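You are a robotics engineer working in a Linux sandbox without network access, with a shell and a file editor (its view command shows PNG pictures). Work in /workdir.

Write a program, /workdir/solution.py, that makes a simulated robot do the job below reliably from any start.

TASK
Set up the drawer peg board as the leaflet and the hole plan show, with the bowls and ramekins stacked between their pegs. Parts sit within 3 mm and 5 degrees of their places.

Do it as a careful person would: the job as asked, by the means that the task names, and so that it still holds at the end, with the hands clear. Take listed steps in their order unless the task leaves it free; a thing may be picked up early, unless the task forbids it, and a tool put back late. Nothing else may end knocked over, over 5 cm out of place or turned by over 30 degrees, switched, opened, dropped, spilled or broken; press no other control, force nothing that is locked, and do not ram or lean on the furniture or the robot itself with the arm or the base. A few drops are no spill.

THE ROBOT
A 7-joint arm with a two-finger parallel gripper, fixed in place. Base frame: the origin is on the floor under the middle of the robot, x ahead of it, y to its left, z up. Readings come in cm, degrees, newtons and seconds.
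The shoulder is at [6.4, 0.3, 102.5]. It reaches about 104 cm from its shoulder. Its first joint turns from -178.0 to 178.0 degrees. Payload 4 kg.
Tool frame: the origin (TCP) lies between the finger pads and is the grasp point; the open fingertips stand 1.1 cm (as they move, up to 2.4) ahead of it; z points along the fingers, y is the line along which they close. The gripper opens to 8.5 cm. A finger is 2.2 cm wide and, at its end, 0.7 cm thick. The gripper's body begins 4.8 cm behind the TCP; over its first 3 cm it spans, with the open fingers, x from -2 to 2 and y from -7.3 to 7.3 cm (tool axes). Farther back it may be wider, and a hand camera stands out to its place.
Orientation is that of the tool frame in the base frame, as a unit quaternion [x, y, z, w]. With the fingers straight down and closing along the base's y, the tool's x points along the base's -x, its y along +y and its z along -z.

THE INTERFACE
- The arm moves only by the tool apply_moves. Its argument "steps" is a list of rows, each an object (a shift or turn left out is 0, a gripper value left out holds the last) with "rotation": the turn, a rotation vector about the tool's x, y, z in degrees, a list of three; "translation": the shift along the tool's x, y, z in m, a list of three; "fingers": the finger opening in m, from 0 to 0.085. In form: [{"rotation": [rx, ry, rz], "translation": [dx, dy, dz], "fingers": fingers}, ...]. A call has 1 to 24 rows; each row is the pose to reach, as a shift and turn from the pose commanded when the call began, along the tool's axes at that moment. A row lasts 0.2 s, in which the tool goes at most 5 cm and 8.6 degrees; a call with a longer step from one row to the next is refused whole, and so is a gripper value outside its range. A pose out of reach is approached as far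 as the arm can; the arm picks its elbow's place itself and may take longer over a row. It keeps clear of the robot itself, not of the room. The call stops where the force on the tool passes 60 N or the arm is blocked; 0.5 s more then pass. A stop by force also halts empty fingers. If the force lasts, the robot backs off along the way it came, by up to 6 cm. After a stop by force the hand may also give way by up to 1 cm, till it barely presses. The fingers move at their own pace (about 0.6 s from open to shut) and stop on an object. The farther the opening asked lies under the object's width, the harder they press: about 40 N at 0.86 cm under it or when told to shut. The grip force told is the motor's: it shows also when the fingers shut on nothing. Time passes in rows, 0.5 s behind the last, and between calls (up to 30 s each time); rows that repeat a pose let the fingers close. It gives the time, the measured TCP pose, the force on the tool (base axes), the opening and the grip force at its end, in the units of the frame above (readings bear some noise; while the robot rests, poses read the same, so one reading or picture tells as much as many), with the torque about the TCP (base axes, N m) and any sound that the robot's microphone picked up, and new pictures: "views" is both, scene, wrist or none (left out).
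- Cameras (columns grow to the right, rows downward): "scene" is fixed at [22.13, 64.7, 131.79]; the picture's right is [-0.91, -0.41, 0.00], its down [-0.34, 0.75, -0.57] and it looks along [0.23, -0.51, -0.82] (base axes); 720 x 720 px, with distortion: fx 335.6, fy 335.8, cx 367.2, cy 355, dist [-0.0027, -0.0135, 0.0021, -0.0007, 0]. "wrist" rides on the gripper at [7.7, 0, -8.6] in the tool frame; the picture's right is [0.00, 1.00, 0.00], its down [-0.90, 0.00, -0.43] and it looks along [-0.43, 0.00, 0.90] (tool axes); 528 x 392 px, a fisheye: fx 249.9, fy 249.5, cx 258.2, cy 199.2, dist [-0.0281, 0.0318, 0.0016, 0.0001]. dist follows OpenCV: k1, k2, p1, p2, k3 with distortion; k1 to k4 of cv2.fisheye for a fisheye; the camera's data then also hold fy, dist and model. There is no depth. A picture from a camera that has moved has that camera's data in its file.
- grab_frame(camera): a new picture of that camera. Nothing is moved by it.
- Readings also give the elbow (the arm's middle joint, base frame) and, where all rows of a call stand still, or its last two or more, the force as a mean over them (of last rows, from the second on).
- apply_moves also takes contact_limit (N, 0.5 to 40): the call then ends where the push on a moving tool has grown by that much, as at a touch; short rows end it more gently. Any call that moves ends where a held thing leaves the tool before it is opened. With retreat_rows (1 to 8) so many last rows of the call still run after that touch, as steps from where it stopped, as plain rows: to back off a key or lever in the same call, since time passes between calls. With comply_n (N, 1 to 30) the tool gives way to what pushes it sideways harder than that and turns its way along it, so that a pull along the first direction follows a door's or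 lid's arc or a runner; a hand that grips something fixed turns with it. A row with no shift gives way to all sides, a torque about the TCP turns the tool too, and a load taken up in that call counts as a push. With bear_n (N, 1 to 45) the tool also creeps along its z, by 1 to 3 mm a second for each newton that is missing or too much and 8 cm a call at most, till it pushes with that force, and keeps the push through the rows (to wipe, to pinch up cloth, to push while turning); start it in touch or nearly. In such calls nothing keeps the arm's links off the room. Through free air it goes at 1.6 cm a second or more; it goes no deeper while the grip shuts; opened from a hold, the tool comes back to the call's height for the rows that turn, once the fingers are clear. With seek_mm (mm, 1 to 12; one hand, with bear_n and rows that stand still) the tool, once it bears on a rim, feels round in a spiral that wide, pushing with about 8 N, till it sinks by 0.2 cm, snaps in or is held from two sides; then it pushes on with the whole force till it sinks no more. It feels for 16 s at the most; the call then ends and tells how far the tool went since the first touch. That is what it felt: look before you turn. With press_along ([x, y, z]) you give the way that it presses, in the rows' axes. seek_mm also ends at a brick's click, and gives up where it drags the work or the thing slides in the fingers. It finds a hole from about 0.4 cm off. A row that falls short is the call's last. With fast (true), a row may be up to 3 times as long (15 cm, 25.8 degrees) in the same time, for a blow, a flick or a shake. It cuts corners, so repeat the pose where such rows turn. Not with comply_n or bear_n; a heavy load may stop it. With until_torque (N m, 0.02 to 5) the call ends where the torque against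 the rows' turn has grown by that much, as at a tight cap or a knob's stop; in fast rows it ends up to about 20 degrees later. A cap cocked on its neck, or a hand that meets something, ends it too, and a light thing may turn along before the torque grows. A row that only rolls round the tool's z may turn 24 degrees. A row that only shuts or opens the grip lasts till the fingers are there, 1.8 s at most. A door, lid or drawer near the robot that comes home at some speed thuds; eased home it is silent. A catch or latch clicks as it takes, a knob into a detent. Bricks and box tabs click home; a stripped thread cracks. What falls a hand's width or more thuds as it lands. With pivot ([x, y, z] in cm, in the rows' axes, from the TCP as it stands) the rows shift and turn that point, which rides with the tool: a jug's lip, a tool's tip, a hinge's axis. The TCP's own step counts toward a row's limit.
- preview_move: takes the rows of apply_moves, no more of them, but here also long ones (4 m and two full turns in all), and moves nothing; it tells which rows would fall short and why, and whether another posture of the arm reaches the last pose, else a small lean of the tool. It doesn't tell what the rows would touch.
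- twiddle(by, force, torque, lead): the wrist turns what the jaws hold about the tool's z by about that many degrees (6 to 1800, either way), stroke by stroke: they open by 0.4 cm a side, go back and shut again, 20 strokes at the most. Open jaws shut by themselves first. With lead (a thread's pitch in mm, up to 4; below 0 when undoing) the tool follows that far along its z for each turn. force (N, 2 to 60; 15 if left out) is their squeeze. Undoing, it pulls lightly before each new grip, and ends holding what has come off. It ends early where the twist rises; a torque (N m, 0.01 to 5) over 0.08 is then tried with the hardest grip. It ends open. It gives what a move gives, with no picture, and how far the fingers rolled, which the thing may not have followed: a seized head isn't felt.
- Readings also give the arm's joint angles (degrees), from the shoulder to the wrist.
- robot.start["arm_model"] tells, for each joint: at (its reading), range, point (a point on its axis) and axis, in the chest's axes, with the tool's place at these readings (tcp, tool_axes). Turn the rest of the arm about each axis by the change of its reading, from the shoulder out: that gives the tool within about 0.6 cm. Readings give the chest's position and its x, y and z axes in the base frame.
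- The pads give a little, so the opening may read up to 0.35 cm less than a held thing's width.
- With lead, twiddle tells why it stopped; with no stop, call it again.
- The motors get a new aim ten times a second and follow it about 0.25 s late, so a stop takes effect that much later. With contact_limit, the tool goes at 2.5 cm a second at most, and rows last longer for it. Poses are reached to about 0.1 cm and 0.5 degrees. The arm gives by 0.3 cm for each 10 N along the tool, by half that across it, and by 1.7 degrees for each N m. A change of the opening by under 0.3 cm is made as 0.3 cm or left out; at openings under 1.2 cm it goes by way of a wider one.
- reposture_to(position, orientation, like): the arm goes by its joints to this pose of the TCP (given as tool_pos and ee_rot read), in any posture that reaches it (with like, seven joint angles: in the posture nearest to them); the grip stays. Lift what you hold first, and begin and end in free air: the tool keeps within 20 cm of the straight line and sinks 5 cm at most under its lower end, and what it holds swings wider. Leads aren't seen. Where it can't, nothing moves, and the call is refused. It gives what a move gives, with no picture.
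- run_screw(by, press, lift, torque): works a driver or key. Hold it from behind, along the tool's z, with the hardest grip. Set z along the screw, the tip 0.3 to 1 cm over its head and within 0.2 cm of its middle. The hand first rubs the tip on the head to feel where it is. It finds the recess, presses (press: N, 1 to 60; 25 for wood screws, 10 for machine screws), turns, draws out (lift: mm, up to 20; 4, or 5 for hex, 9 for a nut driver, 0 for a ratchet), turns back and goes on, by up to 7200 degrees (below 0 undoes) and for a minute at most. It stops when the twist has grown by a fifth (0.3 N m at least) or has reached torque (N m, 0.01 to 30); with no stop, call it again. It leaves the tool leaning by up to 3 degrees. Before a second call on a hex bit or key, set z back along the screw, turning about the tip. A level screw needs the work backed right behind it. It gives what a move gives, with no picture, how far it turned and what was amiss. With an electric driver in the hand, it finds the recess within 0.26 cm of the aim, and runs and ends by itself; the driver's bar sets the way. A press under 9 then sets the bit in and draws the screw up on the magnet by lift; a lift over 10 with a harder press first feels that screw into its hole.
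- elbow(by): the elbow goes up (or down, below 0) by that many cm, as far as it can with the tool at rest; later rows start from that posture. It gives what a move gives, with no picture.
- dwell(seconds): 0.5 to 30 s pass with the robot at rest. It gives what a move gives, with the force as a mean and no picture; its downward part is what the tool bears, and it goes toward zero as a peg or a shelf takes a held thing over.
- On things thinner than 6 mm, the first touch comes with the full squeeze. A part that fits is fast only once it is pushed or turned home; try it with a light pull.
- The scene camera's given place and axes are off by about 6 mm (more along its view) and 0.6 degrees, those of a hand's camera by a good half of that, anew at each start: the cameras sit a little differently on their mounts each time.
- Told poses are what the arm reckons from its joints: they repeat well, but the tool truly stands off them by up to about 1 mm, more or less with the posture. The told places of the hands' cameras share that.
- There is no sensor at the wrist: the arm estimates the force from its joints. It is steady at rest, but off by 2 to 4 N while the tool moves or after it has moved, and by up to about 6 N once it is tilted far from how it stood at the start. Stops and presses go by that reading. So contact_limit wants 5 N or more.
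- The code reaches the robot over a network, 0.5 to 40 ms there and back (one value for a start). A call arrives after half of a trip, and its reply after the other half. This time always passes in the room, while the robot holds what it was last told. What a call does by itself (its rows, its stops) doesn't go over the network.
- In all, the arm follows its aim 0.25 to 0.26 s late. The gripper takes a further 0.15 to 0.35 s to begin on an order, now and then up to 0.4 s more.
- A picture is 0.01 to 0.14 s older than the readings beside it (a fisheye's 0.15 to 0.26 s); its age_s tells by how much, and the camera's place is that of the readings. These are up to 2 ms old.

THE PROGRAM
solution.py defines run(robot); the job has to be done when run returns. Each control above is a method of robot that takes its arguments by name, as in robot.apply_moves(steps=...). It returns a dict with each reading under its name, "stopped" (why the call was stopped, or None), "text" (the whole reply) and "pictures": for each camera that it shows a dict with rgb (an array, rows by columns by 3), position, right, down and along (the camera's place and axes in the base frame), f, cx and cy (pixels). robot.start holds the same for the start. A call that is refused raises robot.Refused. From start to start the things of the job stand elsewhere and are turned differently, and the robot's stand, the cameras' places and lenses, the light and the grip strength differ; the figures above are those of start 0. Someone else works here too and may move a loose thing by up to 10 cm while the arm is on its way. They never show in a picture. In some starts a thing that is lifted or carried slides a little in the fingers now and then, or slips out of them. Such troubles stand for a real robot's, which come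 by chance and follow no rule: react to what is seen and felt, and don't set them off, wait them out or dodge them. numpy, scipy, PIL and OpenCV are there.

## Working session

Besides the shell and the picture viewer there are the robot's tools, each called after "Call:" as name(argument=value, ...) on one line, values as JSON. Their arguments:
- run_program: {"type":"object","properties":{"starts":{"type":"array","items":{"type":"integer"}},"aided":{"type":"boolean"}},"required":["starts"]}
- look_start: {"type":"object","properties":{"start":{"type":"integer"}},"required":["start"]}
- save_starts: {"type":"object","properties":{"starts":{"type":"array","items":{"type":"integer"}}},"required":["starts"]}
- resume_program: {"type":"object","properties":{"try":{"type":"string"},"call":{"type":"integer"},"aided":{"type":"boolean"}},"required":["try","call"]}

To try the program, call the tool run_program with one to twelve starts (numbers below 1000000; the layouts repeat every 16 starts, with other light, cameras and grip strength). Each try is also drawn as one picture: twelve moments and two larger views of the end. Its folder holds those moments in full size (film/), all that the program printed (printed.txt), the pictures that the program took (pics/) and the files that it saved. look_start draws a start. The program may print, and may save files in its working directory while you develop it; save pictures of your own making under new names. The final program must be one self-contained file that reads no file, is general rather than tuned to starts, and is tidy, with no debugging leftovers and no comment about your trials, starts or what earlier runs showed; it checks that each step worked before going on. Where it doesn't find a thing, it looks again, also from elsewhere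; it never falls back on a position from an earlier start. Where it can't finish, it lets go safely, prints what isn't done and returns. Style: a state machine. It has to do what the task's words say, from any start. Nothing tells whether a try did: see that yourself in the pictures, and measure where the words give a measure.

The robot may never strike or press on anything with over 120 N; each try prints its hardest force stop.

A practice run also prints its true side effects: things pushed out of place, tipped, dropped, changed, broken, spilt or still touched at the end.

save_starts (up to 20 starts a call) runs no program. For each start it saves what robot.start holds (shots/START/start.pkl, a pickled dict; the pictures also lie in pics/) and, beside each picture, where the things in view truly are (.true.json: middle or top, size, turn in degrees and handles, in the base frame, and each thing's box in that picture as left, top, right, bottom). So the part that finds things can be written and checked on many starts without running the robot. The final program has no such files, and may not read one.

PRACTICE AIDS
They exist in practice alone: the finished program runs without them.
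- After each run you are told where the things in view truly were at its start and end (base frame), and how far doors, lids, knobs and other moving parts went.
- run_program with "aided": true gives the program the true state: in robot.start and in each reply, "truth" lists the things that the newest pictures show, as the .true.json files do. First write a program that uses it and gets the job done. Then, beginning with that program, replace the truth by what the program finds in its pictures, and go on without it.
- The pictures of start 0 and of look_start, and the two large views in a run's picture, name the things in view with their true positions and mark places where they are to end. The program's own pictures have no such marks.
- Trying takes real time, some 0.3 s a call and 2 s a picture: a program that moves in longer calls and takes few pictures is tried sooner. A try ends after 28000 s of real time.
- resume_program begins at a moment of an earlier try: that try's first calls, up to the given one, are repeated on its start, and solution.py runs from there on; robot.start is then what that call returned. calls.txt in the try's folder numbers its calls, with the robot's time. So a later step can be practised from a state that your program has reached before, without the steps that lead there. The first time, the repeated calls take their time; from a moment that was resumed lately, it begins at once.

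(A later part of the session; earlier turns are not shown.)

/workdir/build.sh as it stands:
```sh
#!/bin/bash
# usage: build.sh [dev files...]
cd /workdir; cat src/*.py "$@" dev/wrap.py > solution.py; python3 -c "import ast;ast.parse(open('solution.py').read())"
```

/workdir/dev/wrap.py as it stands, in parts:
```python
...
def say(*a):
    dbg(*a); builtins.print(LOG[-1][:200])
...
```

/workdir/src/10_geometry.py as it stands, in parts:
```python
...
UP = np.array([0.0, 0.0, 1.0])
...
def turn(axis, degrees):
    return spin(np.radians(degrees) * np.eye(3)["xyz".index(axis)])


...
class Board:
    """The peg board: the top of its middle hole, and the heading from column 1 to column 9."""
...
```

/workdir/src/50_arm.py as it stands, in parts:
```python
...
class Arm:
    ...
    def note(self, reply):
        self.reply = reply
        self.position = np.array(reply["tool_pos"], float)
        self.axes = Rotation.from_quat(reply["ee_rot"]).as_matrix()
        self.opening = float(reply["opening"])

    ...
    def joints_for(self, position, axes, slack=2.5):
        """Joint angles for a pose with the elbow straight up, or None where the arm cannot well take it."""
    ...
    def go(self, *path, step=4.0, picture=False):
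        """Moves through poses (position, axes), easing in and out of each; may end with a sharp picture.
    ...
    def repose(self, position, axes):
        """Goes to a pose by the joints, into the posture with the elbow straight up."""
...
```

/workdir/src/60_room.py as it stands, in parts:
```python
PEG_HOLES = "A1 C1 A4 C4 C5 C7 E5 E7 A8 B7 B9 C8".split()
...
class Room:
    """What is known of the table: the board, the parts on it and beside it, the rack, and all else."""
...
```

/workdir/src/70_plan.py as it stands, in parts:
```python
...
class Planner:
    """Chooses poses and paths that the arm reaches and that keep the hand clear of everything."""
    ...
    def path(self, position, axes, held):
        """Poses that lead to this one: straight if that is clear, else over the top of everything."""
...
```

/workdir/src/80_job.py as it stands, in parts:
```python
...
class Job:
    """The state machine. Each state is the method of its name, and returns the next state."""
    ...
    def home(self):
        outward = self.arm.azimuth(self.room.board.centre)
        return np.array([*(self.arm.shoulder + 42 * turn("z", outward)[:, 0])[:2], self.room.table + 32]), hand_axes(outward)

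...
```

Call:
resume_program(try="018_start2", call=290)

```text
start 2: the program ran to its end; ended at 542 s after 6 calls; force stops 0; side effects: pb dish0 is still touched; picture: runs/019_start2/film.png
truly, at the start (base frame, cm): drawer peg board middle [47.7, 31.4, 74.7], turned -44.0 degrees; drawer peg middle [14.9, 36.4, 78.9], turned -42.0 degrees; drawer peg middle [18.0, 33.6, 78.9], turned -42.0 degrees; drawer peg middle [21.1, 30.7, 78.9], turned -42.0 degrees; drawer peg middle [24.2, 27.9, 78.9], turned -42.0 degrees; drawer peg middle [27.3, 25.1, 78.9], turned -42.0 degrees; drawer peg middle [30.4, 22.3, 78.9], turned -42.0 degrees; drawer peg middle [33.5, 19.4, 78.9], turned -42.0 degrees; drawer peg middle [36.6, 16.6, 78.9], turned -42.0 degrees; drawer peg middle [39.7, 13.8, 78.9], turned -42.0 degrees; drawer peg middle [42.8, 11.0, 78.9], turned -42.0 degrees; drawer peg middle [46.0, 8.1, 78.9], turned -42.0 degrees; drawer peg middle [49.1, 5.3, 78.9], turned -42.0 degrees; blue dessert bowl middle [23.3, 47.2, 76.6], turned -54.0 degrees; blue dessert bowl middle [34.2, 57.3, 76.6], turned 41.0 degrees; teal dip bowl middle [60.5, 8.8, 76.0], turned -45.0 degrees
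truly, at the end (base frame, cm): drawer peg board middle [47.7, 31.4, 74.7], turned -44.0 degrees; drawer peg middle [56.6, 23.3, 79.0], turned -133.0 degrees; drawer peg middle [56.7, 17.6, 79.0], turned -137.0 degrees; drawer peg middle [36.4, 42.7, 79.0], turned -121.0 degrees; drawer peg middle [30.8, 36.9, 79.0], turned -99.0 degrees; drawer peg middle [50.9, 23.2, 79.0], turned -61.0 degrees; drawer peg middle [45.0, 34.3, 79.0], turned 21.0 degrees; drawer peg middle [39.5, 28.5, 79.0], turned 28.0 degrees; drawer peg middle [47.9, 31.6, 79.0], turned -55.0 degrees; drawer peg middle [53.7, 26.1, 79.0], turned -4.0 degrees; drawer peg middle [53.5, 37.4, 79.0], turned 2.0 degrees; drawer peg middle [59.2, 31.8, 79.0], turned 7.0 degrees; drawer peg middle [51.0, 17.5, 79.0], turned -34.0 degrees; blue dessert bowl middle [37.9, 35.6, 78.1], turned -154.0 degrees; blue dessert bowl middle [37.9, 35.5, 79.2], turned -67.0 degrees; teal dip bowl middle [54.2, 33.4, 109.9], turned -77.0 degrees
[14.9, 20.0, 7.6, 122.9, 143.5, -5.4, -53.5] True
ll
           ~~~~~~~~~~~~^^
Refused: it found no way there; nothing moved
```

```bash
cd /workdir && cut -c1-330 runs/019_start2/log.txt | head -20
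```

```text
[14.9, 20.0, 7.6, 122.9, 143.5, -5.4, -53.5] True
  [1] preview_move {'stopped': None, 'text': 'every row is in reach', 'every row is in reach': ''}
  [2] apply_ n=12 t=535.5 p=[39.69, 25.39, 105.91] F=[0.6, 0.5, -1.3] op=0.48 q=[86, 30, 79, 87, 151, -87, -150]   
  [3] elbow n=0 t=537.5 p=[39.71, 25.39, 105.93] F=[-0.6, -0.1, -0.9] op=0.48 q=[67, 18, 42, 87, 168, -80, -167]   ['out of reach, approached as far as the arm can: row 1']
  [4] apply_ n=4 t=538.9 p=[43.89, 28.65, 108.97] F=[-0.2, -1.2, -0.8] op=0.44 q=[86, 7, 56, 99, 169, -54, -169]   
  [5] apply_ n=6 t=541.6 p=[49.24, 32.7, 112.91] F=[-0.7, 0.5, -4.2] op=0.48 q=[147, 2, 115, 117, 146, -10, -144]   
  REFUSED reposture_to it found no way there; nothing moved
ll
           ~~~~~~~~~~~~^^
Refused: it found no way there; nothing moved

Traceback (most recent call last):
  File "solution.py", line 1969, in run
    _run(r)
    ~~~~^^^
  File "solution.py", line 1931, in run
    j.straighten()
```

```bash
cd /workdir && cat > dev/e8.py <<'E'
def run(robot):
    j=Job(robot); arm=j.arm
    j.room=Room(Board([47.8,31.6,75.5],-44)); j.room.seated=set(PEG_HOLES)
    j.planner=Planner(arm,j.room,np.array([7.7,0,-8.6])); arm.fingers=0.0
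    def attempt(name,p,a,like=True):
        try:
            if like: arm.repose(p,a)
            else: arm.note(robot.reposture_to(position=p.tolist(),orientation=Rotation.from_matrix(a).as_quat().tolist())); arm.aim,arm.aim_axes=p,a
            say(name,'ok',arm.reply['joint angles'],arm.opening); return True
        except robot.Refused as e: say(name,'refused',np.round(arm.joints_for(p,a,0.5)))
    arm.go(*j.planner.path(*j.home(),None)); say(arm.reply['joint angles'])
    p,a=j.home()
    for out,up,pitch in ((12,7,55),(20,5,50),(25,8,60),(22,0,45),(30,15,75)):
        s=p+out*a[:,0]+up*UP,a@turn('y',pitch)
        if attempt(f'from home {out} {up} {pitch}',*s): break
    else:
      for out,up,pitch in ((20,5,50),(25,8,60),(28,8,70)):
        s=p+out*a[:,0]+up*UP,a@turn('y',pitch); arm.go(s); say(arm.reply['joint angles'])
        if attempt(f'in place {out} {up} {pitch}',*s): break
    attempt('home',p,a)
E
./build.sh dev/e8.py
```

```text
(no output)
```

Call:
resume_program(try="018_start2", call=290)

```text
start 2: the program ran to its end; ended at 554 s after 16 calls; force stops 0; side effects: pb dish0 is still touched; picture: runs/020_start2/film.png
truly, at the start (base frame, cm): drawer peg board middle [47.7, 31.4, 74.7], turned -44.0 degrees; drawer peg middle [14.9, 36.4, 78.9], turned -42.0 degrees; drawer peg middle [18.0, 33.6, 78.9], turned -42.0 degrees; drawer peg middle [21.1, 30.7, 78.9], turned -42.0 degrees; drawer peg middle [24.2, 27.9, 78.9], turned -42.0 degrees; drawer peg middle [27.3, 25.1, 78.9], turned -42.0 degrees; drawer peg middle [30.4, 22.3, 78.9], turned -42.0 degrees; drawer peg middle [33.5, 19.4, 78.9], turned -42.0 degrees; drawer peg middle [36.6, 16.6, 78.9], turned -42.0 degrees; drawer peg middle [39.7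, 13.8, 78.9], turned -42.0 degrees; drawer peg middle [42.8, 11.0, 78.9], turned -42.0 degrees; drawer peg middle [46.0, 8.1, 78.9], turned -42.0 degrees; drawer peg middle [49.1, 5.3, 78.9], turned -42.0 degrees; blue dessert bowl middle [23.3, 47.2, 76.6], turned -54.0 degrees; blue dessert bowl middle [34.2, 57.3, 76.6], turned 41.0 degrees; teal dip bowl middle [60.5, 8.8, 76.0], turned -45.0 degrees
truly, at the end (base frame, cm): drawer peg board middle [47.7, 31.4, 74.7], turned -44.0 degrees; drawer peg middle [56.6, 23.3, 79.0], turned -133.0 degrees; drawer peg middle [56.7, 17.6, 79.0], turned -137.0 degrees; drawer peg middle [36.4, 42.7, 79.0], turned -121.0 degrees; drawer peg middle [30.8, 36.9, 79.0], turned -99.0 degrees; drawer peg middle [50.9, 23.2, 79.0], turned -61.0 degrees; drawer peg middle [45.0, 34.3, 79.0], turned 21.0 degrees; drawer peg middle [39.5, 28.5, 79.0], turned 28.0 degrees; drawer peg middle [47.9, 31.6, 79.0], turned -55.0 degrees; drawer peg middle [53.7, 26.1, 79.0], turned -4.0 degrees; drawer peg middle [53.5, 37.4, 79.0], turned 2.0 degrees; drawer peg middle [59.2, 31.8, 79.0], turned 7.0 degrees; drawer peg middle [51.0, 17.5, 79.0], turned -34.0 degrees; blue dessert bowl middle [37.9, 35.6, 78.1], turned -154.0 degrees; blue dessert bowl middle [37.9, 35.5, 79.2], turned -67.0 degrees; teal dip bowl middle [41.1, 23.3, 100.7], turned -113.0 degrees
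[86.0, 29.5, 79.2, 87.3, 151.0, -86.9, -149.3]
from home 12 7 55 refused [ 38.   1.   0. 116.  -0.   9.   0.]
from home 20 5 50 refused [ 38.  13.   0. 101.  -0.  16.   0.]
from home 25 8 60 refused [38. 16.  0. 99. -0.  5.  0.]
from home 22 0 45 refused [38. 20.  0. 97. -0. 18.  0.]
from home 30 15 75 refused [ 38.  19.   0.  96.  -0. -10.   0.]
[76.9, 17.0, 51.8, 101.4, 132.5, -23.3, -138.0]
in place 20 5 50 refused [ 38.  13.   0. 101.  -0.  16.   0.]
[62.3, 17.9, 33.5, 99.5, 110.5, -12.1, -115.8]
in place 25 8 60 refused [38. 16.  0. 99. -0.  5.  0.]
[63.7, 23.0, 37.2, 103.5, 42.9, -19.3, -51.3]
in place 28 8 70 ok [36.2, 20.7, -0.7, 102.5, 3.1, -13.3, -2.4] 0.44
home ok [35.2, 15.7, -1.9, 85.4, 0.4, 78.8, 0.3] 0.44
```

```bash
cd /workdir && wc -l src/*.py && cat build.sh && ls dev tmp | head -100 && grep -n "def straighten" -A32 src/80_job.py
```

```text
  178 src/10_geometry.py
  117 src/20_board.py
   54 src/25_hand.py
   46 src/30_colour.py
  195 src/35_parts.py
   68 src/40_find.py
   24 src/45_stereo.py
  132 src/48_survey.py
  123 src/50_arm.py
  121 src/60_room.py
  239 src/70_plan.py
  628 src/80_job.py
 1925 total
#!/bin/bash
# usage: build.sh [dev files...]
cd /workdir; cat src/*.py "$@" dev/wrap.py > solution.py; python3 -c "import ast;ast.parse(open('solution.py').read())"
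dev:
base.py
e1.py
e2.py
e3.py
e4.py
e5.py
e6.py
e7.py
e8.py
head.py
wrap.py

tmp:
bowlheld.pkl
cal.py
crop.py
lg.sh
lib.py
m0.png
m1.png
m2.png
m3.png
mkrooms.py
mont.py
ram.pkl
ramchecks.pkl
replay.py
rooms.pkl
s.png
s1.png
sheet.py
src_012
t1.py
t10.py
t11.py
t12.py
t13.py
t14.py
t15.py
t16.py
t17.py
t18.py
t19.py
t2.py
t20.py
t21.py
t22.py
t23.py
t24.py
t25.py
t26.py
t27.py
t28.py
t3.py
t30.py
t31.py
t32.py
t32b.py
t33.py
t34.py
t35.py
t36.py
t37.py
t38.py
t39.py
t4.py
t40.py
t41.py
t42.py
t43.py
t5.py
t6.py
t7.py
t8.py
t9.py
w.png
z.png
z.py
z2.py
85:    def straighten(self):
86-        """Goes to the home pose in the posture with the elbow up. A wrist that has flipped is turned back while straight."""
87-        arm, (position, axes) = self.arm, self.home()
88-        path = self.planner.path(position, axes, self.held)
89-        if arm.can_follow(path):
90-            arm.go(*path)
91-        elif arm.aim[2] < position[2] - 4:
92-            inward = unit((position - arm.aim) * [1, 1, 0])
93-            arm.go(path[0], (np.array([*(arm.aim + 6 * inward)[:2], position[2] - 4]), arm.aim_axes))
94-        if arm.flipped():
95-            stretched = position + 12 * axes[:, 0] + 7 * UP, axes @ turn("y", 55)
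96-            arm.go(stretched)
97-            arm.repose(*stretched)
98-            arm.go((position, axes))
99-        arm.repose(position, axes)
100-
101-    def travel(self, position, axes):
102-        """Goes to a pose clear of everything, and gives the view from there."""
103-        arm = self.arm
104-        path = self.planner.path(position, axes, self.held)
105-        if arm.flipped() or not arm.can_follow(path):
106-            self.straighten()
107-            path = self.planner.path(position, axes, self.held)
108-            if not arm.can_follow(path):
109-                raise Halted("the pose is out of reach")
110-        arm.go(*path, picture=True)
111-        return self.view()
112-
113-    def look_from(self, position, axes):
114-        self.arm.go((position, axes), picture=True)
115-        return self.view()
116-
117-    def holds(self):
```

```bash
cd /workdir && cat src/80_job.py | sed -n 1,330p
```

```text
class State(Enum):
    FIND_BOARD = auto()
    CALIBRATE = auto()
    SURVEY = auto()
    CHOOSE = auto()
    EXAMINE = auto()
    APPROACH = auto()
    GRASP = auto()
    CARRY = auto()
    LOCATE = auto()
    INSERT = auto()
    SET_DOWN = auto()
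    RELEASE = auto()
    CHECK_PEG = auto()
    CHECK_DISH = auto()
    NUDGE = auto()
    RECOVER = auto()
    GIVE_UP = auto()
    LET_GO = auto()
    PARK = auto()
    DONE = auto()


HELD_OPENING = {PEG: (1.5, 2.4), BLUE: (0.2, 0.66), TEAL: (0.2, 0.66), RAMEKIN: (4.8, 5.9)}
CALIBRATION_STOPS = [((0, -3, 22), 0, 20, 0), ((4, -3, 14), 90, 0, 0), ((0, -3, 14), 0, 0, 25), ((-4, -3, 14), -90, 0, 0),
                     ((0, -3, 14), 0, 0, -25), ((-26, -10, 23), 0, 10, 0), ((24, -10, 23), 0, 10, 0)]
SURVEY_STOPS = [(-11, -15, 0), (-38, -17, 10), (-33, -6, 30), (0, -4, 35), (31, -6, 30), (33, -12, 10), (11, -15, 0)]
PECKS = 0.13 * np.array([(0, 0), (0, 0), (0, 0), (1, 0), (-1, 0), (0, 1), (0, -1), (2, 0), (-2, 0)])
MOST_SETBACKS = 40
MOST_MISSES = {PEG: len(PECKS), BLUE: 3, TEAL: 3, RAMEKIN: 3}
MOST_NUDGES = 4
NEST_DROP = 0.5
NUDGE_FROM = 0.15


class Job:
    """The state machine. Each state is the method of its name, and returns the next state."""

    def __init__(self, robot):
        self.robot = robot
        self.arm = Arm(robot)
        self.room = self.planner = None
        self.mount, self.grey = np.zeros(6), np.ones(3)
        self.slot = self.goal = self.part = self.held = self.stance = None
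        self.examined, self.close_views = [], []
        self.checked, self.nudges = {}, Counter()
        self.report = []  # dbg
        self.surveyed = self.trusted = self.located = False
        self.surveys = self.fruitless = self.setbacks = self.misses = 0

    def run(self):
        state = State.FIND_BOARD
        while state is not State.DONE:
            self.robot.tag = state.name; dbg("##", state.name, (self.slot[0].name, self.slot[1]) if self.slot else "")  # dbg
            try:
                state = getattr(self, state.name.lower())()
            except (Halted, self.robot.Refused) as trouble:
                say("   halted:", trouble)  # dbg
                after = {State.GIVE_UP: State.LET_GO, State.LET_GO: State.PARK, State.PARK: State.DONE}
                state = after.get(state) or self.setback(State.RECOVER)

    def setback(self, state):
        """Counts a step that did not work, and gives up when there have been too many."""
        self.setbacks += 1
        say("   setback", self.robot.tag, self.slot and (self.slot[0].name, self.slot[1]), "->", state.name, "call", len(self.robot.log) - 1)  # dbg
        return state if self.setbacks <= MOST_SETBACKS else State.GIVE_UP

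    def missed(self, state):
        """Counts a failed attempt with the part in hand; after too many, that part is laid aside."""
        self.misses += 1
        return self.setback(state)

    # Looking and moving

    def view(self):
        arm = self.arm
        return paint(mask_hand(View(arm.reply["pictures"]["wrist"], self.mount), arm.position, arm.axes, arm.opening), self.grey)

    def home(self):
        outward = self.arm.azimuth(self.room.board.centre)
        return np.array([*(self.arm.shoulder + 42 * turn("z", outward)[:, 0])[:2], self.room.table + 32]), hand_axes(outward)

    def straighten(self):
        """Goes to the home pose in the posture with the elbow up. A wrist that has flipped is turned back while straight."""
        arm, (position, axes) = self.arm, self.home()
        path = self.planner.path(position, axes, self.held)
        if arm.can_follow(path):
            arm.go(*path)
        elif arm.aim[2] < position[2] - 4:
            inward = unit((position - arm.aim) * [1, 1, 0])
            arm.go(path[0], (np.array([*(arm.aim + 6 * inward)[:2], position[2] - 4]), arm.aim_axes))
        if arm.flipped():
            stretched = position + 12 * axes[:, 0] + 7 * UP, axes @ turn("y", 55)
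            arm.go(stretched)
            arm.repose(*stretched)
            arm.go((position, axes))
        arm.repose(position, axes)

    def travel(self, position, axes):
        """Goes to a pose clear of everything, and gives the view from there."""
        arm = self.arm
        path = self.planner.path(position, axes, self.held)
        if arm.flipped() or not arm.can_follow(path):
            self.straighten()
            path = self.planner.path(position, axes, self.held)
            if not arm.can_follow(path):
                raise Halted("the pose is out of reach")
        arm.go(*path, picture=True)
        return self.view()

    def look_from(self, position, axes):
        self.arm.go((position, axes), picture=True)
        return self.view()

    def holds(self):
        low, high = HELD_OPENING[self.held.kind]
        return low < self.arm.opening < high

    def load(self):
        return self.held.carried(self.arm.position, self.arm.axes)

    def track_board(self, *views):
        """Measures the board anew; tells whether it is still about where it was."""
        room = self.room
        views = [without(view, room.parts() + ([self.load()] if self.held else [])) for view in views]
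        sights = [(view, *measure_holes(view, room.board)) for view in views]
        holes = np.concatenate([holes for _, holes, _ in sights])
        expected = sum(view.at(view.clear, room.board.point(DOTS))[1].sum() for view in views)
        if len(holes) >= 6 and np.ptp(GRID[holes], axis=0)[:2].min() > 0:
            _, board, misfit = fit_mount(sights, room.board, self.mount)
            dbg("   board", len(holes), expected, board.centre - room.board.centre, board.yaw - room.board.yaw, misfit)  # dbg
            if misfit > 1.0 or flat_distance(board.centre, room.board.centre) > 0.5:
                return False
            if len(holes) >= 12:
                room.board = board
        return len(holes) >= 0.3 * expected - 2

    def locate_board(self, views):
        """Finds the board again in views from above, wherever it has got to; tells whether it did."""
        room = self.room
        boards = [room.board] + [found[0] for view in views if (found := find_board(view, room.board.centre, 32, 12))]
        sights = [[(view, *measure_holes(view, board)) for view in views] for board in boards]
        counts = [sum(len(holes) for _, holes, _ in seen) for seen in sights]
        best = 0 if max(counts) <= counts[0] + len(views) else int(np.argmax(counts))
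        if counts[best] < 15:
            return False
        _, room.board, misfit = fit_mount(sights[best], boards[best], self.mount)
        return misfit < 1.5

    def measure_peg(self, view):
        """Measures how the held peg has swung in the fingers; tells whether it could be seen.

        A picture cannot tell a peg's slide from its swing, so the slide is left to the touch of the pin.
        """
        arm, load = self.arm, self.load()
        grip = arm.position + 1.2 * arm.axes[:, 2]
        swing = np.arange(-14, 14.1, 0.5)
        turns = Rotation.from_rotvec(np.radians(swing)[:, None] * arm.axes[:, 1])
        tops, ups = grip + turns.apply(load.top - grip), turns.apply(load.up)
        best = (peg_clearness(view, tops, ups) - 0.004 * np.abs(swing)).argmax()
        frame = np.column_stack([np.cross(arm.axes[:, 1], -load.up), arm.axes[:, 1], -load.up])
        fitted = fit_part([view], Part(PEG, tops[best], ups[best]), (0, 0.1, 0, 1, 3, 0), frame, grip, 0.2)
        dbg("   load", (fitted.top - load.top) @ arm.axes, np.degrees(np.cross(load.up, fitted.up)) @ arm.axes, fitted.shares, "top", fitted.top, "lean", fitted.lean, truth_near(arm.reply, fitted))  # dbg
        if fitted.share > 0.45:
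            self.held = fitted.within(arm.position, arm.axes)
        return fitted.share > 0.45

    def measure_dish(self, view):
        """Measures how far the held dish has slid down between the pads. A bowl droops as it slides."""
        arm, load = self.arm, self.load()
        view = without(view, [part for part in self.room.parts() if part.kind is load.kind])
        if load.kind is RAMEKIN:
            fitted = fit_part([view], load, (0, 0, 0.5, 0, 0, 0))
        else:
            pivot = pinch_point(self.held, -self.held.top * [0, 1, 0]) - 5.7 * unit(self.held.top * [0, 1, 0])
            fitted = fit_part([view], load, (0, 0, 0, 2, 0, 0), arm.axes, arm.position + arm.axes @ pivot)
        dbg("   load", (fitted.top - load.top), fitted.shares, "top", fitted.top, "lean", fitted.lean, truth_near(arm.reply, fitted))  # dbg
        if fitted.share > 0.4 and fitted.top[2] < load.top[2] - 0.15:
            say("   slid", self.slot[0].name, round(load.top[2] - fitted.top[2], 2), len(self.robot.log) - 1)  # dbg
            self.held = fitted.within(arm.position, arm.axes)

    def find_again(self, view):
        """The chosen part as this view shows it, near where it was; or None."""
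        part, axes = self.part, self.room.board.axes
        if part.lean > 10:
            self.close_views.append(view)
            fitted = fit_part([without(v, self.standing()) for v in self.close_views], part, ANY_WAY)
            return fitted if fitted.shares[-1].mean() > 0.4 else None
        if part.kind is PEG:
            guesses = standing_pegs(view, part.top, axes, (1.7, 1.7))
        else:
            guesses = [fit_part([view], Part(part.kind, part.top), LEVEL)]
            if guesses[0].share < 0.6:
                others = [other for other in self.room.parts() if other is not part and other.kind is part.kind]
                guesses = [dish for dish in upright_dishes(view, part.kind, part.top, axes, (12, 12))
                           if all(flat_distance(dish.top, other.top) > part.kind.radius for other in others)]
        guesses = [guess for guess in guesses if guess.share > 0.55]
        return min(guesses, key=lambda guess: flat_distance(guess.top, part.top), default=None)

    def standing(self):
        return [part for part in self.room.parts() if part.kind is PEG and part.lean < 45 and part is not self.part]

    def update_part(self, part):
        self.room.loose = [other for other in self.room.loose if other is not self.part] + [part]
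        if any(other is self.part for other in self.examined):
            self.examined.append(part)
        self.part = part

    def destination(self, part):
        """The place for which this part is wanted now; None if it is only in the way."""
        return self.room.place_of(*self.slot) if part.kind is self.slot[0] else None

    def plan_grasp(self):
        """A grasp of the chosen part that leads to its place, or else to a rest from which that can be reached."""
        place = self.destination(self.part)
        grasp = place and self.planner.direct(self.part, place)
        if grasp:
            return grasp
        for grasp in self.planner.grasps(self.part, direct=False)[:3]:
            if self.planner.relay(self.part.within(grasp.position, grasp.axes), grasp.axes, place, self.part):
                return grasp
        return None

    # States

    def find_board(self):
        """Finds the board in the scene camera, if need be with the arm out of the way, or in the hand's camera."""
        arm = self.arm
        ahead = np.array([40.0, 20.0, arm.shoulder[2] - 27])
        arm.shift(max(6.0, arm.shoulder[2] + 4 - arm.aim[2]) * UP)
        for outward in (None, -20, 20, 60, 90):
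            if outward is None:
                pictures = self.robot.grab_frame(camera="scene")["pictures"]
            else:
                arm.repose(arm.shoulder + turn("z", outward) @ [44, 0, 6], hand_axes(outward, 25))
                arm.go((arm.aim, arm.aim_axes), picture=True)
                pictures = {**self.robot.grab_frame(camera="scene")["pictures"], **arm.reply["pictures"]}
            for picture in pictures.values():
                found = find_board(View(picture), ahead, 75)
                if found:
                    self.room = Room(found[0])
                    camera = arm.reply.get("pictures", {}).get("wrist") or self.robot.grab_frame(camera="wrist")["pictures"]["wrist"]
                    self.planner = Planner(arm, self.room, (camera["position"] - arm.position) @ arm.axes)
                    return State.CALIBRATE
        return State.GIVE_UP

    def calibrate(self):
        """Looks at the board's holes from many sides, to learn how the hand's camera really sits."""
        arm, board = self.arm, self.room.board
        arm.fingers = WIDE
        arm.repose(*self.home())
        views, most = [], 0
        for local, facing, pitch, roll in CALIBRATION_STOPS:
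            position = board.point(local)
            axes = hand_axes(arm.azimuth(position) + facing, pitch, roll)
            while arm.joints_for(position, axes) is None and flat_distance(position, arm.shoulder) > 40:
                position = position - unit((position - arm.shoulder) * [1, 1, 0])
            views.append(self.look_from(position, axes))
            found = find_board(views[-1], board.centre, 30)
            if found and found[1] > most:
                board, most = found
            if not most:
                return self.setback(State.FIND_BOARD)
        for _ in range(2):
            sights = [(view, *measure_holes(view, board)) for view in views]
            if sum(len(holes) >= 10 for _, holes, _ in sights) < 5:
                return self.setback(State.FIND_BOARD)
            self.mount, board, misfit = fit_mount(sights, board)
        dbg("cal", np.degrees(self.mount[:3]), self.mount[3:], misfit); dbg("MOUNT", self.mount.tolist(), board.centre.tolist(), [board.yaw])  # dbg
        if misfit > 0.7:
            return self.setback(State.CALIBRATE)
        self.room.board, self.grey = board, table_grey(views[0], board)
        return State.SURVEY

    def survey(self):
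        """Looks over the whole table, each time from slightly other places, and takes stock."""
        arm, room = self.arm, self.room
        arm.fingers = WIDE
        jitter = [(0, 0, 0), (6, 4, -3), (-6, -3, -3), (0, 7, 2)][self.surveys % 4]
        self.surveys += 1
        views, raised = [], []
        for u, v, pitch in SURVEY_STOPS:
            point = room.board.point(np.add([u, v, 33], jitter))
            views.append(self.travel(*self.planner.vantage(point, pitch, -2.5 * (pitch > 5))))
            if pitch > 5:
                views.append(self.look_from(arm.aim + 5 * arm.aim_axes[:, 1], arm.aim_axes))
                raised.append(raised_points(*views[-2:], room.table))
        if not self.locate_board(best_views(views, Part(BLUE, room.board.centre))):
            return self.setback(State.SURVEY)
        take_stock(views, room)
        in_rack = [part for part in room.loose if part.kind is PEG and room.plate().beside(part.top) > 0]
        if room.rack is None and len(in_rack) >= 3:
            room.note_rack(in_rack)
        room.note_clutter(np.concatenate(raised))
        lost = len(PEG_HOLES) - sum(part.kind is PEG for part in room.parts())
        if lost > 0 and self.surveys > 1:
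            room.loose += fallen_pegs(views, room)[:lost]
        if self.surveys == 1:
            room.on_table = np.array([part.top[:2] for part in room.loose]).reshape(-1, 2)
            room.backdrop = [without(view, room.parts()) for view in views] if lost <= 0 else []
        self.surveyed, self.checked = True, {}
        say("survey: seated", len(room.seated), "stacked", list(room.stacked.values()), "loose", "".join(p.kind.name[0].upper() if p.lean < 30 else p.kind.name[0] for p in room.loose))  # dbg
        for p in room.loose: dbg("    ", p.kind.name, room.board.local(p.top), round(p.lean), p.shares.mean(1))  # dbg
        return State.CHOOSE

    def choose(self):
        """Picks the next step of the leaflet and a part for it; whatever lies loose on the board comes first.

        Work ends only on a survey that finds nothing to do.
        """
        room = self.room
        for kind, count in room.stacked.items():
            if count and (kind, count - 1) not in self.checked:
                self.slot = kind, count - 1
                return State.CHECK_DISH
        missing = room.missing()
        if not missing:
            return State.PARK if self.surveyed else State.SURVEY
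        self.slot = missing[0]
        place = room.place_of(*self.slot)
        in_the_way = [part for part in room.loose if part.distance(place.surface()).min() < 0.3]
        parts = in_the_way or [part for part in room.loose if part.kind is place.kind or room.on_board(part)]
        origin = place.top if place.kind is PEG else self.arm.shoulder
        for self.part in sorted(parts, key=lambda part: (not room.on_board(part), part.lean < 10, flat_distance(part.top, origin))):
            if self.part.lean > 10 and not any(other is self.part for other in self.examined):
                return State.EXAMINE
            self.stance = self.plan_grasp()
            if self.stance:
```

```bash
cd /workdir && cat src/80_job.py | sed -n 331,640p; cat dev/wrap.py
```

```text
                self.fruitless = 0
                return State.APPROACH
        self.fruitless += 1
        return self.setback(State.SURVEY) if self.fruitless < 5 else State.GIVE_UP

    def examine(self):
        """Looks closely, from two sides, at a part that has fallen."""
        part, self.arm.fingers = self.part, WIDE
        above = np.array([*part.middle[:2], self.room.ceiling() + 14])
        self.close_views = [self.travel(*self.planner.vantage(above, 20, aside)) for aside in (-5, 5)]
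        views = [without(view, self.standing()) for view in self.close_views]
        if part.kind is PEG:
            part = settle_lying(views, part.middle, heading(part.up))
            ways = [fit_part(views, way, ANY_WAY) for way in (part, part.inverted())]
            marks = [np.nansum([pin_contrast(view, way) for view in views]) + 2 * way.shares[:, :2].mean() for way in ways]
            part = ways[int(np.argmax(marks))]
            dbg("   ends", marks, [w.shares.mean(0) for w in ways], [[pin_contrast(v, w) for v in views] for w in ways])  # dbg
        else:
            part = fit_part(views, part, ANY_WAY)
        say("   examined", self.room.board.local(part.middle), round(part.lean), round(heading(-part.up) - self.room.board.yaw), part.share, truth_near(self.arm.reply, part))  # dbg
        if part.share < 0.5:
            self.room.loose = [other for other in self.room.loose if other is not self.part]
            return self.setback(State.CHOOSE)
        self.examined.append(self.part)
        self.update_part(part)
        return State.CHOOSE

    def approach(self):
        """Goes above the part and then close to it, and makes sure at both places that it has not moved."""
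        arm, hover = self.arm, self.planner.hover(self.stance)
        arm.fingers, self.surveyed = self.stance.opening, False
        view = self.travel(hover, self.stance.axes)
        while True:
            part = self.find_again(view)
            moved = part and part.top - self.part.top
            dbg("   found", moved, part and (part.shares.mean(1), part.top, truth_near(arm.reply, part)))  # dbg
            if part:
                self.update_part(part)
            if part is None or np.linalg.norm(moved) > 0.7:
                say("   moved", self.slot[0].name, moved)  # dbg
                break
            self.stance = self.stance._replace(position=self.stance.position + moved)
            if np.linalg.norm(self.stance.position - arm.aim) < 7:
                return State.GRASP
            if arm.feel(self.stance.position - 3.5 * self.stance.way - arm.aim, 8):
                self.planner.failed.append(self.stance)
                break
            view = self.look_from(arm.aim, arm.aim_axes)
        arm.go((hover, self.stance.axes), step=2.0)
        return self.setback(State.CHOOSE if part else State.SURVEY)

    def grasp(self):
        """Feels its way round the part, shuts the fingers, lifts it and measures how it sits."""
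        arm, stance, room = self.arm, self.stance, self.room
        touched = np.linalg.norm(stance.position - arm.aim) > 4.2 and arm.feel(stance.position - 3.7 * stance.way - arm.aim, 8)
        touched = touched or arm.bring(np.zeros(3), stance.position, 8)
        if not touched or np.linalg.norm(arm.position - stance.position) < 0.35:
            self.held = centred(self.part.within(arm.position, arm.axes))
            arm.grip(0.0)
        if self.held is None or not self.holds():
            self.held = None
            self.planner.failed.append(stance)
            arm.grip(stance.opening)
            arm.go((stance.position - 3 * stance.way, stance.axes), (self.planner.hover(stance), stance.axes))
            return self.setback(State.SURVEY)
        room.loose = [part for part in room.loose if part is not self.part]
        self.goal, self.misses, self.located = None, 0, False
        self.trusted = self.part.kind is PEG or self.part.lean < 4 and self.part.foot[2] < room.board.centre[2] + 0.2
        arm.shift(1.5 * UP, step=1.0)
        arm.go((self.planner.hover(stance._replace(position=arm.aim), self.held), arm.aim_axes))
        return State.CARRY

    def carry(self):
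        """Takes the part above its place. One that cannot go there as it is held is taken above a rest instead."""
        arm, room, planner = self.arm, self.room, self.planner
        place = self.destination(self.held)
        self.goal, self.stance = None, place and planner.placing(self.held, place, arm.aim_axes)
        if not self.stance or not self.trusted or self.misses >= MOST_MISSES[place.kind]:
            self.goal = place and planner.relay(self.held, arm.aim_axes, place) or planner.relay(self.held, arm.aim_axes, None)
        if not self.stance and not self.goal:
            self.goal = self.part
        if self.goal:
            self.stance = planner.placing(self.held, self.goal, arm.aim_axes)
            say("   relay to", room.board.local(self.goal.middle))  # dbg
        if not self.stance:
            return State.GIVE_UP
        view = self.travel(planner.hover(self.stance, self.held), self.stance.axes)
        if self.goal is None and not self.track_board(view) and not self.located:
            return self.setback(State.LOCATE)
        if self.held.kind is PEG:
            self.measure_peg(view)
            return State.SET_DOWN if self.goal else State.INSERT
        self.measure_dish(view)
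        if self.trusted and self.goal is None and self.held.kind in BOWLS and pinch_depth(self.held) < PINCH_DEPTH - 0.5:
            self.trusted = False
            return self.setback(State.CARRY)
        return State.SET_DOWN

    def locate(self):
        """With a part in hand: looks for the board from above, when it did not show where it was."""
        room = self.room
        views = [without(self.travel(*self.planner.vantage(room.board.point([u, -10, 36]), 0)), [self.load()]) for u in (-8, 8)]
        self.located = self.locate_board(views)
        return State.CARRY if self.located else self.setback(State.LOCATE)

    def insert(self):
        """Looks at peg and hole from close by, lines the pin up and pushes it home."""
        arm, planner = self.arm, self.planner
        for _ in range(3):
            stance = planner.stance_for(self.held, self.room.place_of(*self.slot), arm.aim_axes)
            if flat_distance(stance.position, arm.aim) > 1.0:
                arm.go((planner.hover(stance, self.held), stance.axes))
            view = self.look_from(stance.position + 4.2 * UP, stance.axes)
            if not self.track_board(view) and not self.located:
                arm.go((planner.hover(stance, self.held), stance.axes))
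                return self.setback(State.LOCATE)
            if self.measure_peg(view) and self.load().lean < 1.5:
                break
        hole, tip = self.room.board.hole(self.slot[1]), self.held.foot - PIN * self.held.up
        beside = unit(arm.axes[:, 1] * [1, 1, 0])
        aim = hole + PECKS[self.misses % len(PECKS)] @ [np.cross(beside, UP), beside]
        touched = arm.bring(tip, aim + 1.0 * UP, 8)
        for height in (0.4, 0.25):
            touched = touched or arm.bring(tip, aim + height * UP, 8, 0.15)
            if flat_distance(arm.position + arm.axes @ tip, aim) < 0.06:
                break
        before = arm.position + arm.axes @ tip - hole  # dbg
        if not touched:
            arm.feel((hole[2] - PIN - 0.35 - (arm.position + arm.axes @ tip)[2]) * UP, 10, 0.15)
        depth = hole[2] - (arm.position + arm.axes @ tip)[2]
        dbg("   insert from", before, "depth", depth, touched)  # dbg
        if depth > PIN / 2:
            return State.RELEASE
        say("   miss depth", round(depth, 2))  # dbg
        self.held = Part(PEG, self.held.top + min(depth, 0.0) * self.held.up, self.held.up)
        arm.shift(2.5 * UP, step=1.0)
        self.located = False
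        return self.missed(State.CARRY if self.misses + 1 == MOST_MISSES[PEG] else State.INSERT)

    def set_down(self):
        """Lowers a dish on its stack, or any part on its rest, until it is borne.

        In a nest the outer finger would meet the lower bowl's lip first. There the bowl is let go a little above its
        seat, and a little beyond it, since it swings toward the hand as it sinks.
        """
        arm, planner, held = self.arm, self.planner, self.held
        goal = self.goal or self.room.place_of(*self.slot)
        self.stance = stance = planner.stance_for(held, goal, arm.aim_axes)
        lower = self.checked.get((held.kind, self.slot[1] - 1)) if self.goal is None else None
        aim = goal.top - 0.1 * UP
        if lower and held.kind in BOWLS:
            drop = max(0.15, NEST_DROP - 1.9 * (PINCH_DEPTH - pinch_depth(held)))
            aim = goal.top + drop * (UP + 0.59 * unit(stance.way * [1, 1, 0]))
        elif lower:
            aim = aim + self.misses / 2 * (lower.top - goal.top) * [1, 1, 0]
        arm.go((planner.hover(stance, held), stance.axes))
        touched = arm.bring(held.top, goal.top + 2.2 * UP, 7)
        for height in (0.9, 0.4, 0.0):
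            touched = touched or arm.bring(held.top, aim + height * UP, 6, 0.15)
        gap = self.load().top - aim
        dbg("   set down at", gap @ self.room.board.axes, touched, "way", unit(stance.way * [1, 1, 1e-6]) @ self.room.board.axes)  # dbg
        if gap[2] < (0.45 if lower else 1.0) or self.misses > MOST_MISSES[held.kind] + 2:
            return State.RELEASE
        if gap[2] > 1.0:
            self.planner.failed.append(stance)
        arm.go((planner.hover(stance, held), stance.axes), step=2.0)
        return self.missed(State.CARRY)

    def release(self):
        """Lets go and draws back."""
        arm, room, (kind, slot) = self.arm, self.room, self.slot
        part = self.goal or room.place_of(kind, slot)
        stance = self.planner.stance_for(self.held, part, arm.aim_axes)._replace(position=arm.position)
        self.held = None
        arm.grip(stance.opening)
        arm.shift(-3 * stance.way, step=1.2)
        if self.goal:
            room.loose.append(part)
        elif kind is PEG:
            room.seated.add(slot)
        else:
            room.stacked[kind] += 1
        hover = self.planner.hover(stance)
        arm.go((np.array([*hover[:2], max(hover[2], part.top[2] + 5.5)]), arm.aim_axes), picture=kind is PEG)
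        if self.goal:
            return self.setback(State.SURVEY if self.misses else State.CHOOSE)
        return State.CHECK_PEG if kind is PEG else State.CHECK_DISH

    def check_peg(self):
        """Makes sure that the peg stands upright and all the way down in its hole."""
        place = self.room.place_of(*self.slot)
        seen = fit_part([self.view()], place, (0.3, 0.3, 0.3, 1, 1, 0))
        dbg("   placed", self.slot[1], (seen.top - place.top) @ self.room.board.axes, seen.lean, seen.shares.mean(0), truth_near(self.arm.reply, seen))  # dbg
        if seen.share < 0.5 or np.linalg.norm(seen.top - place.top) > 0.5:
            return self.setback(State.SURVEY)
        return State.CHOOSE

    def check_dish(self):
        """Measures the top dish of a stack from two sides. It is nudged if a little off, and taken again if cocked."""
        room, (kind, level) = self.room, self.slot
        above = np.array([*room.place_of(kind, level).top[:2], room.ceiling() + 14.5])
        views = [self.travel(*self.planner.vantage(above, 15, aside)) for aside in (-5, 5)]
        self.track_board(*views)
        place = room.place_of(kind, level)
        taller = [part for part in room.parts() if part.top[2] > place.top[2] + 1.0]
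        seen = fit_part([without(view, taller) for view in views], place, (0.7, 0.7, 0.5, 0, 0, 0))
        dbg("   placed", level, (seen.top - place.top) @ room.board.axes, seen.shares.mean(0), truth_near(self.arm.reply, seen))  # dbg
        self.report.append(f"{kind.name[0]}{level}:" + ",".join(f"{100 * x:.0f}" for x in (seen.top - place.top) @ room.board.axes))  # dbg
        if seen.share < 0.5 and not self.surveyed or abs(seen.top[2] - place.top[2]) > 0.8 and not self.surveyed:
            return self.setback(State.SURVEY)
        off = flat_distance(seen.top, place.top)
        if seen.share < 0.5 or seen.top[2] - place.top[2] > 0.25 or off > 0.8:
            room.stacked[kind] -= 1
            room.loose.append(seen)
            return self.setback(State.CHOOSE)
        self.part = Part(kind, [*seen.top[:2], place.top[2]])
        if off > (0.26 if kind is RAMEKIN and level else NUDGE_FROM) and self.nudges[self.slot] < MOST_NUDGES:
            return State.NUDGE
        self.checked[self.slot] = self.part
        return State.CHOOSE

    def nudge(self):
        """Pushes the top dish of a stack toward its place, with one pad against the rim."""
        arm = self.arm
        self.nudges[self.slot] += 1
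        plan = self.planner.nudge(self.part, self.room.place_of(*self.slot), 0.05 * (self.nudges[self.slot] - 1))
        if plan is None:
            self.nudges[self.slot] = MOST_NUDGES
            return self.setback(State.CHECK_DISH)
        self.stance, push = plan
        arm.fingers = self.stance.opening
        self.travel(self.planner.hover(self.stance), self.stance.axes)
        tcp = np.zeros(3)
        touched = arm.bring(tcp, self.stance.position + 1.0 * UP, 7) or arm.bring(tcp, self.stance.position, 7, 0.25)
        for _ in range(3):
            short = (self.stance.position + push - arm.position) @ unit(push)
            if not touched and short > 0.03:
                touched = arm.feel(0.85 * short * unit(push), 7, 0.08)
        dbg("   nudged", push @ self.room.board.axes, "short", (self.stance.position + push - arm.position) @ unit(push), touched)  # dbg
        arm.go((self.stance.position, self.stance.axes), (self.planner.hover(self.stance), self.stance.axes), step=1.5)
        if touched:
            self.planner.failed.append(self.stance)
        return State.CHECK_DISH

    def recover(self):
        """After a move that was cut short: rises, and goes on with the part in hand or with a new survey."""
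        arm = self.arm
        if self.room is None:
            return State.FIND_BOARD
        slipped = self.held and not self.holds()
        if slipped:
            self.held = None
        elif self.stance:
            self.planner.failed.append(self.stance)
        self.stance = None
        here = Stance(arm.aim, arm.aim_axes, max(arm.opening, 0.0), -UP)
        arm.go((self.planner.hover(here, self.held), arm.aim_axes), step=2.0)
        if not slipped:
            self.straighten()
        if self.held:
            self.misses += 1
            return State.CARRY
        return State.SURVEY if self.surveys else State.CALIBRATE

    def give_up(self):
        """Takes what the hand still holds above a free spot."""
        if not self.held or not self.holds():
            self.held = None
            return State.PARK
        rest = self.planner.relay(self.held, self.arm.aim_axes, None)
        if rest:
            stance = self.planner.placing(self.held, rest, self.arm.aim_axes)
            self.travel(self.planner.hover(stance, self.held), stance.axes)
        return State.LET_GO

    def let_go(self):
        """Lowers the held part until something bears it, and opens the fingers."""
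        arm = self.arm
        arm.feel((self.room.table - self.load().surface()[:, 2].min()) * UP, 6)
        arm.grip(LET_GO[self.held.kind])
        self.held = None
        arm.shift(10 * UP, step=2.0)
        return State.PARK

    def park(self):
        """Takes the hand out of the way and tells how the job stands."""
        if self.room is None:
            print("Not done: the peg board was not found.")
            return State.DONE
        for k in range(0, len(self.report), 10): say(*self.report[k:k + 10])  # dbg
        undone = [f"peg in {slot}" if kind is PEG else f"{kind.name} {slot + 1}" for kind, slot in self.room.missing()]
        print("Not done: " + ", ".join(undone) + "." if undone else "The peg board is set up.")
        self.arm.go(*self.planner.path(*self.home(), self.held))
        return State.DONE


def run(robot):
    Job(robot).run()


import pickle, time, traceback, builtins
np.set_printoptions(precision=2, suppress=True, linewidth=220)
MODEL = {'at': [124.56, -43.19, 82.32, 88.13, 43.07, 96.49, 141.13], 'range': [[-175.0, 175.0], [-126.0, 126.0], [-175.0, 175.0], [2.0, 145.0], [-175.0, 175.0], [-117.0, 117.0], [-175.0, 175.0]], 'point': [[6.0, 0.0, -12.84], [6.44, 0.3, 0.0], [15.14, -11.19, 15.34], [22.97, -22.72, 31.11], [38.76, -9.39, 33.94], [46.93, -2.77, 35.16], [46.96, -2.73, 18.42]], 'axis': [[0.0, 0.0, 1.0], [-0.8235, -0.5673, 0.0], [-0.3883, 0.5636, -0.7291], [-0.52, 0.5192, 0.6783], [-0.7731, -0.6237, -0.1152], [-0.6279, 0.7783, -0.0002], [-0.0019, -0.0013, 1.0]], 'slides': [False, False, False, False, False, False, False], 'tcp': [46.98, -2.71, 4.21], 'tool_axes': [[-1.0, -0.0005, -0.0019], [-0.0005, 1.0, 0.0013], [0.0019, 0.0013, -1.0]]}
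LOG = []
def dbg(*a):
    LOG.append(' '.join(str(round(x, 2)) if isinstance(x, float) else str(x) for x in a))
def say(*a):
    dbg(*a); builtins.print(LOG[-1][:200])
def print(*a):
    say('PRINT', *a)
class Logged:
    def __init__(s, robot):
        s.robot = robot; s.start = dict(robot.start); s.start.setdefault('arm_model', MODEL); s.start.setdefault('pictures', {}); s.Refused = robot.Refused; s.log = [('start', robot.start)]; s.tag = ''
    def __getattr__(s, name):
        f = getattr(s.robot, name)
        def call(**kw):
            try:
                d = f(**kw)
            except s.Refused as e:
                dbg('  REFUSED', name, str(e)); raise
            s.log.append((s.tag, d))
            if 'tool_pos' in d:
                dbg(f"  [{len(s.log)-1}] {name[:6]} n={len(kw.get('steps', []))} t={d['clock']} p={d['tool_pos']} F={d['wrist_force']} op={d['opening']} q={[round(q) for q in d['joint angles']]}",
                      'PIC' if d.get('pictures') else '', d['stopped'] or '',
                      [l for l in d['text'].split('\n') if l.split(':')[0] not in KNOWN] or '')
            else:
                dbg(f"  [{len(s.log)-1}] {name}", {k: v for k, v in d.items() if k not in ('pictures', 'truth')})
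            return d
        return call
KNOWN = {'clock','tool_pos','ee_rot','wrist_force','mean force','ft_torque','opening','grasp_force','joint angles','elbow',"joints allow a turn about the tool's z of",'chest position','chest axes',''}
_run = run
def run(robot):
    r = Logged(robot)
    try:
        _run(r)
    except Exception:
        say(traceback.format_exc()[-190:]); dbg(traceback.format_exc())
    finally:
        open('log.txt', 'w').write('\n'.join(LOG) + '\n')
        pickle.dump(r.log, open('log.pkl', 'wb'))
def truth_near(reply, part):
    T = [t for t in reply.get('truth', []) if part.kind.name.split()[0] in t['name'] and 'board' not in t['name']]
    mid = part.middle - 0.5 * part.up * (part.kind is PEG) + (0.1 * part.up if part.kind is not PEG else 0)
    T = sorted(T, key=lambda t: np.linalg.norm(t['centre'] - mid))[:1]
    return [f"truth-mine {np.array(t['centre']) - mid} tilt {t['tilt']}" for t in T if np.linalg.norm(t['centre'] - mid) < 3]
```

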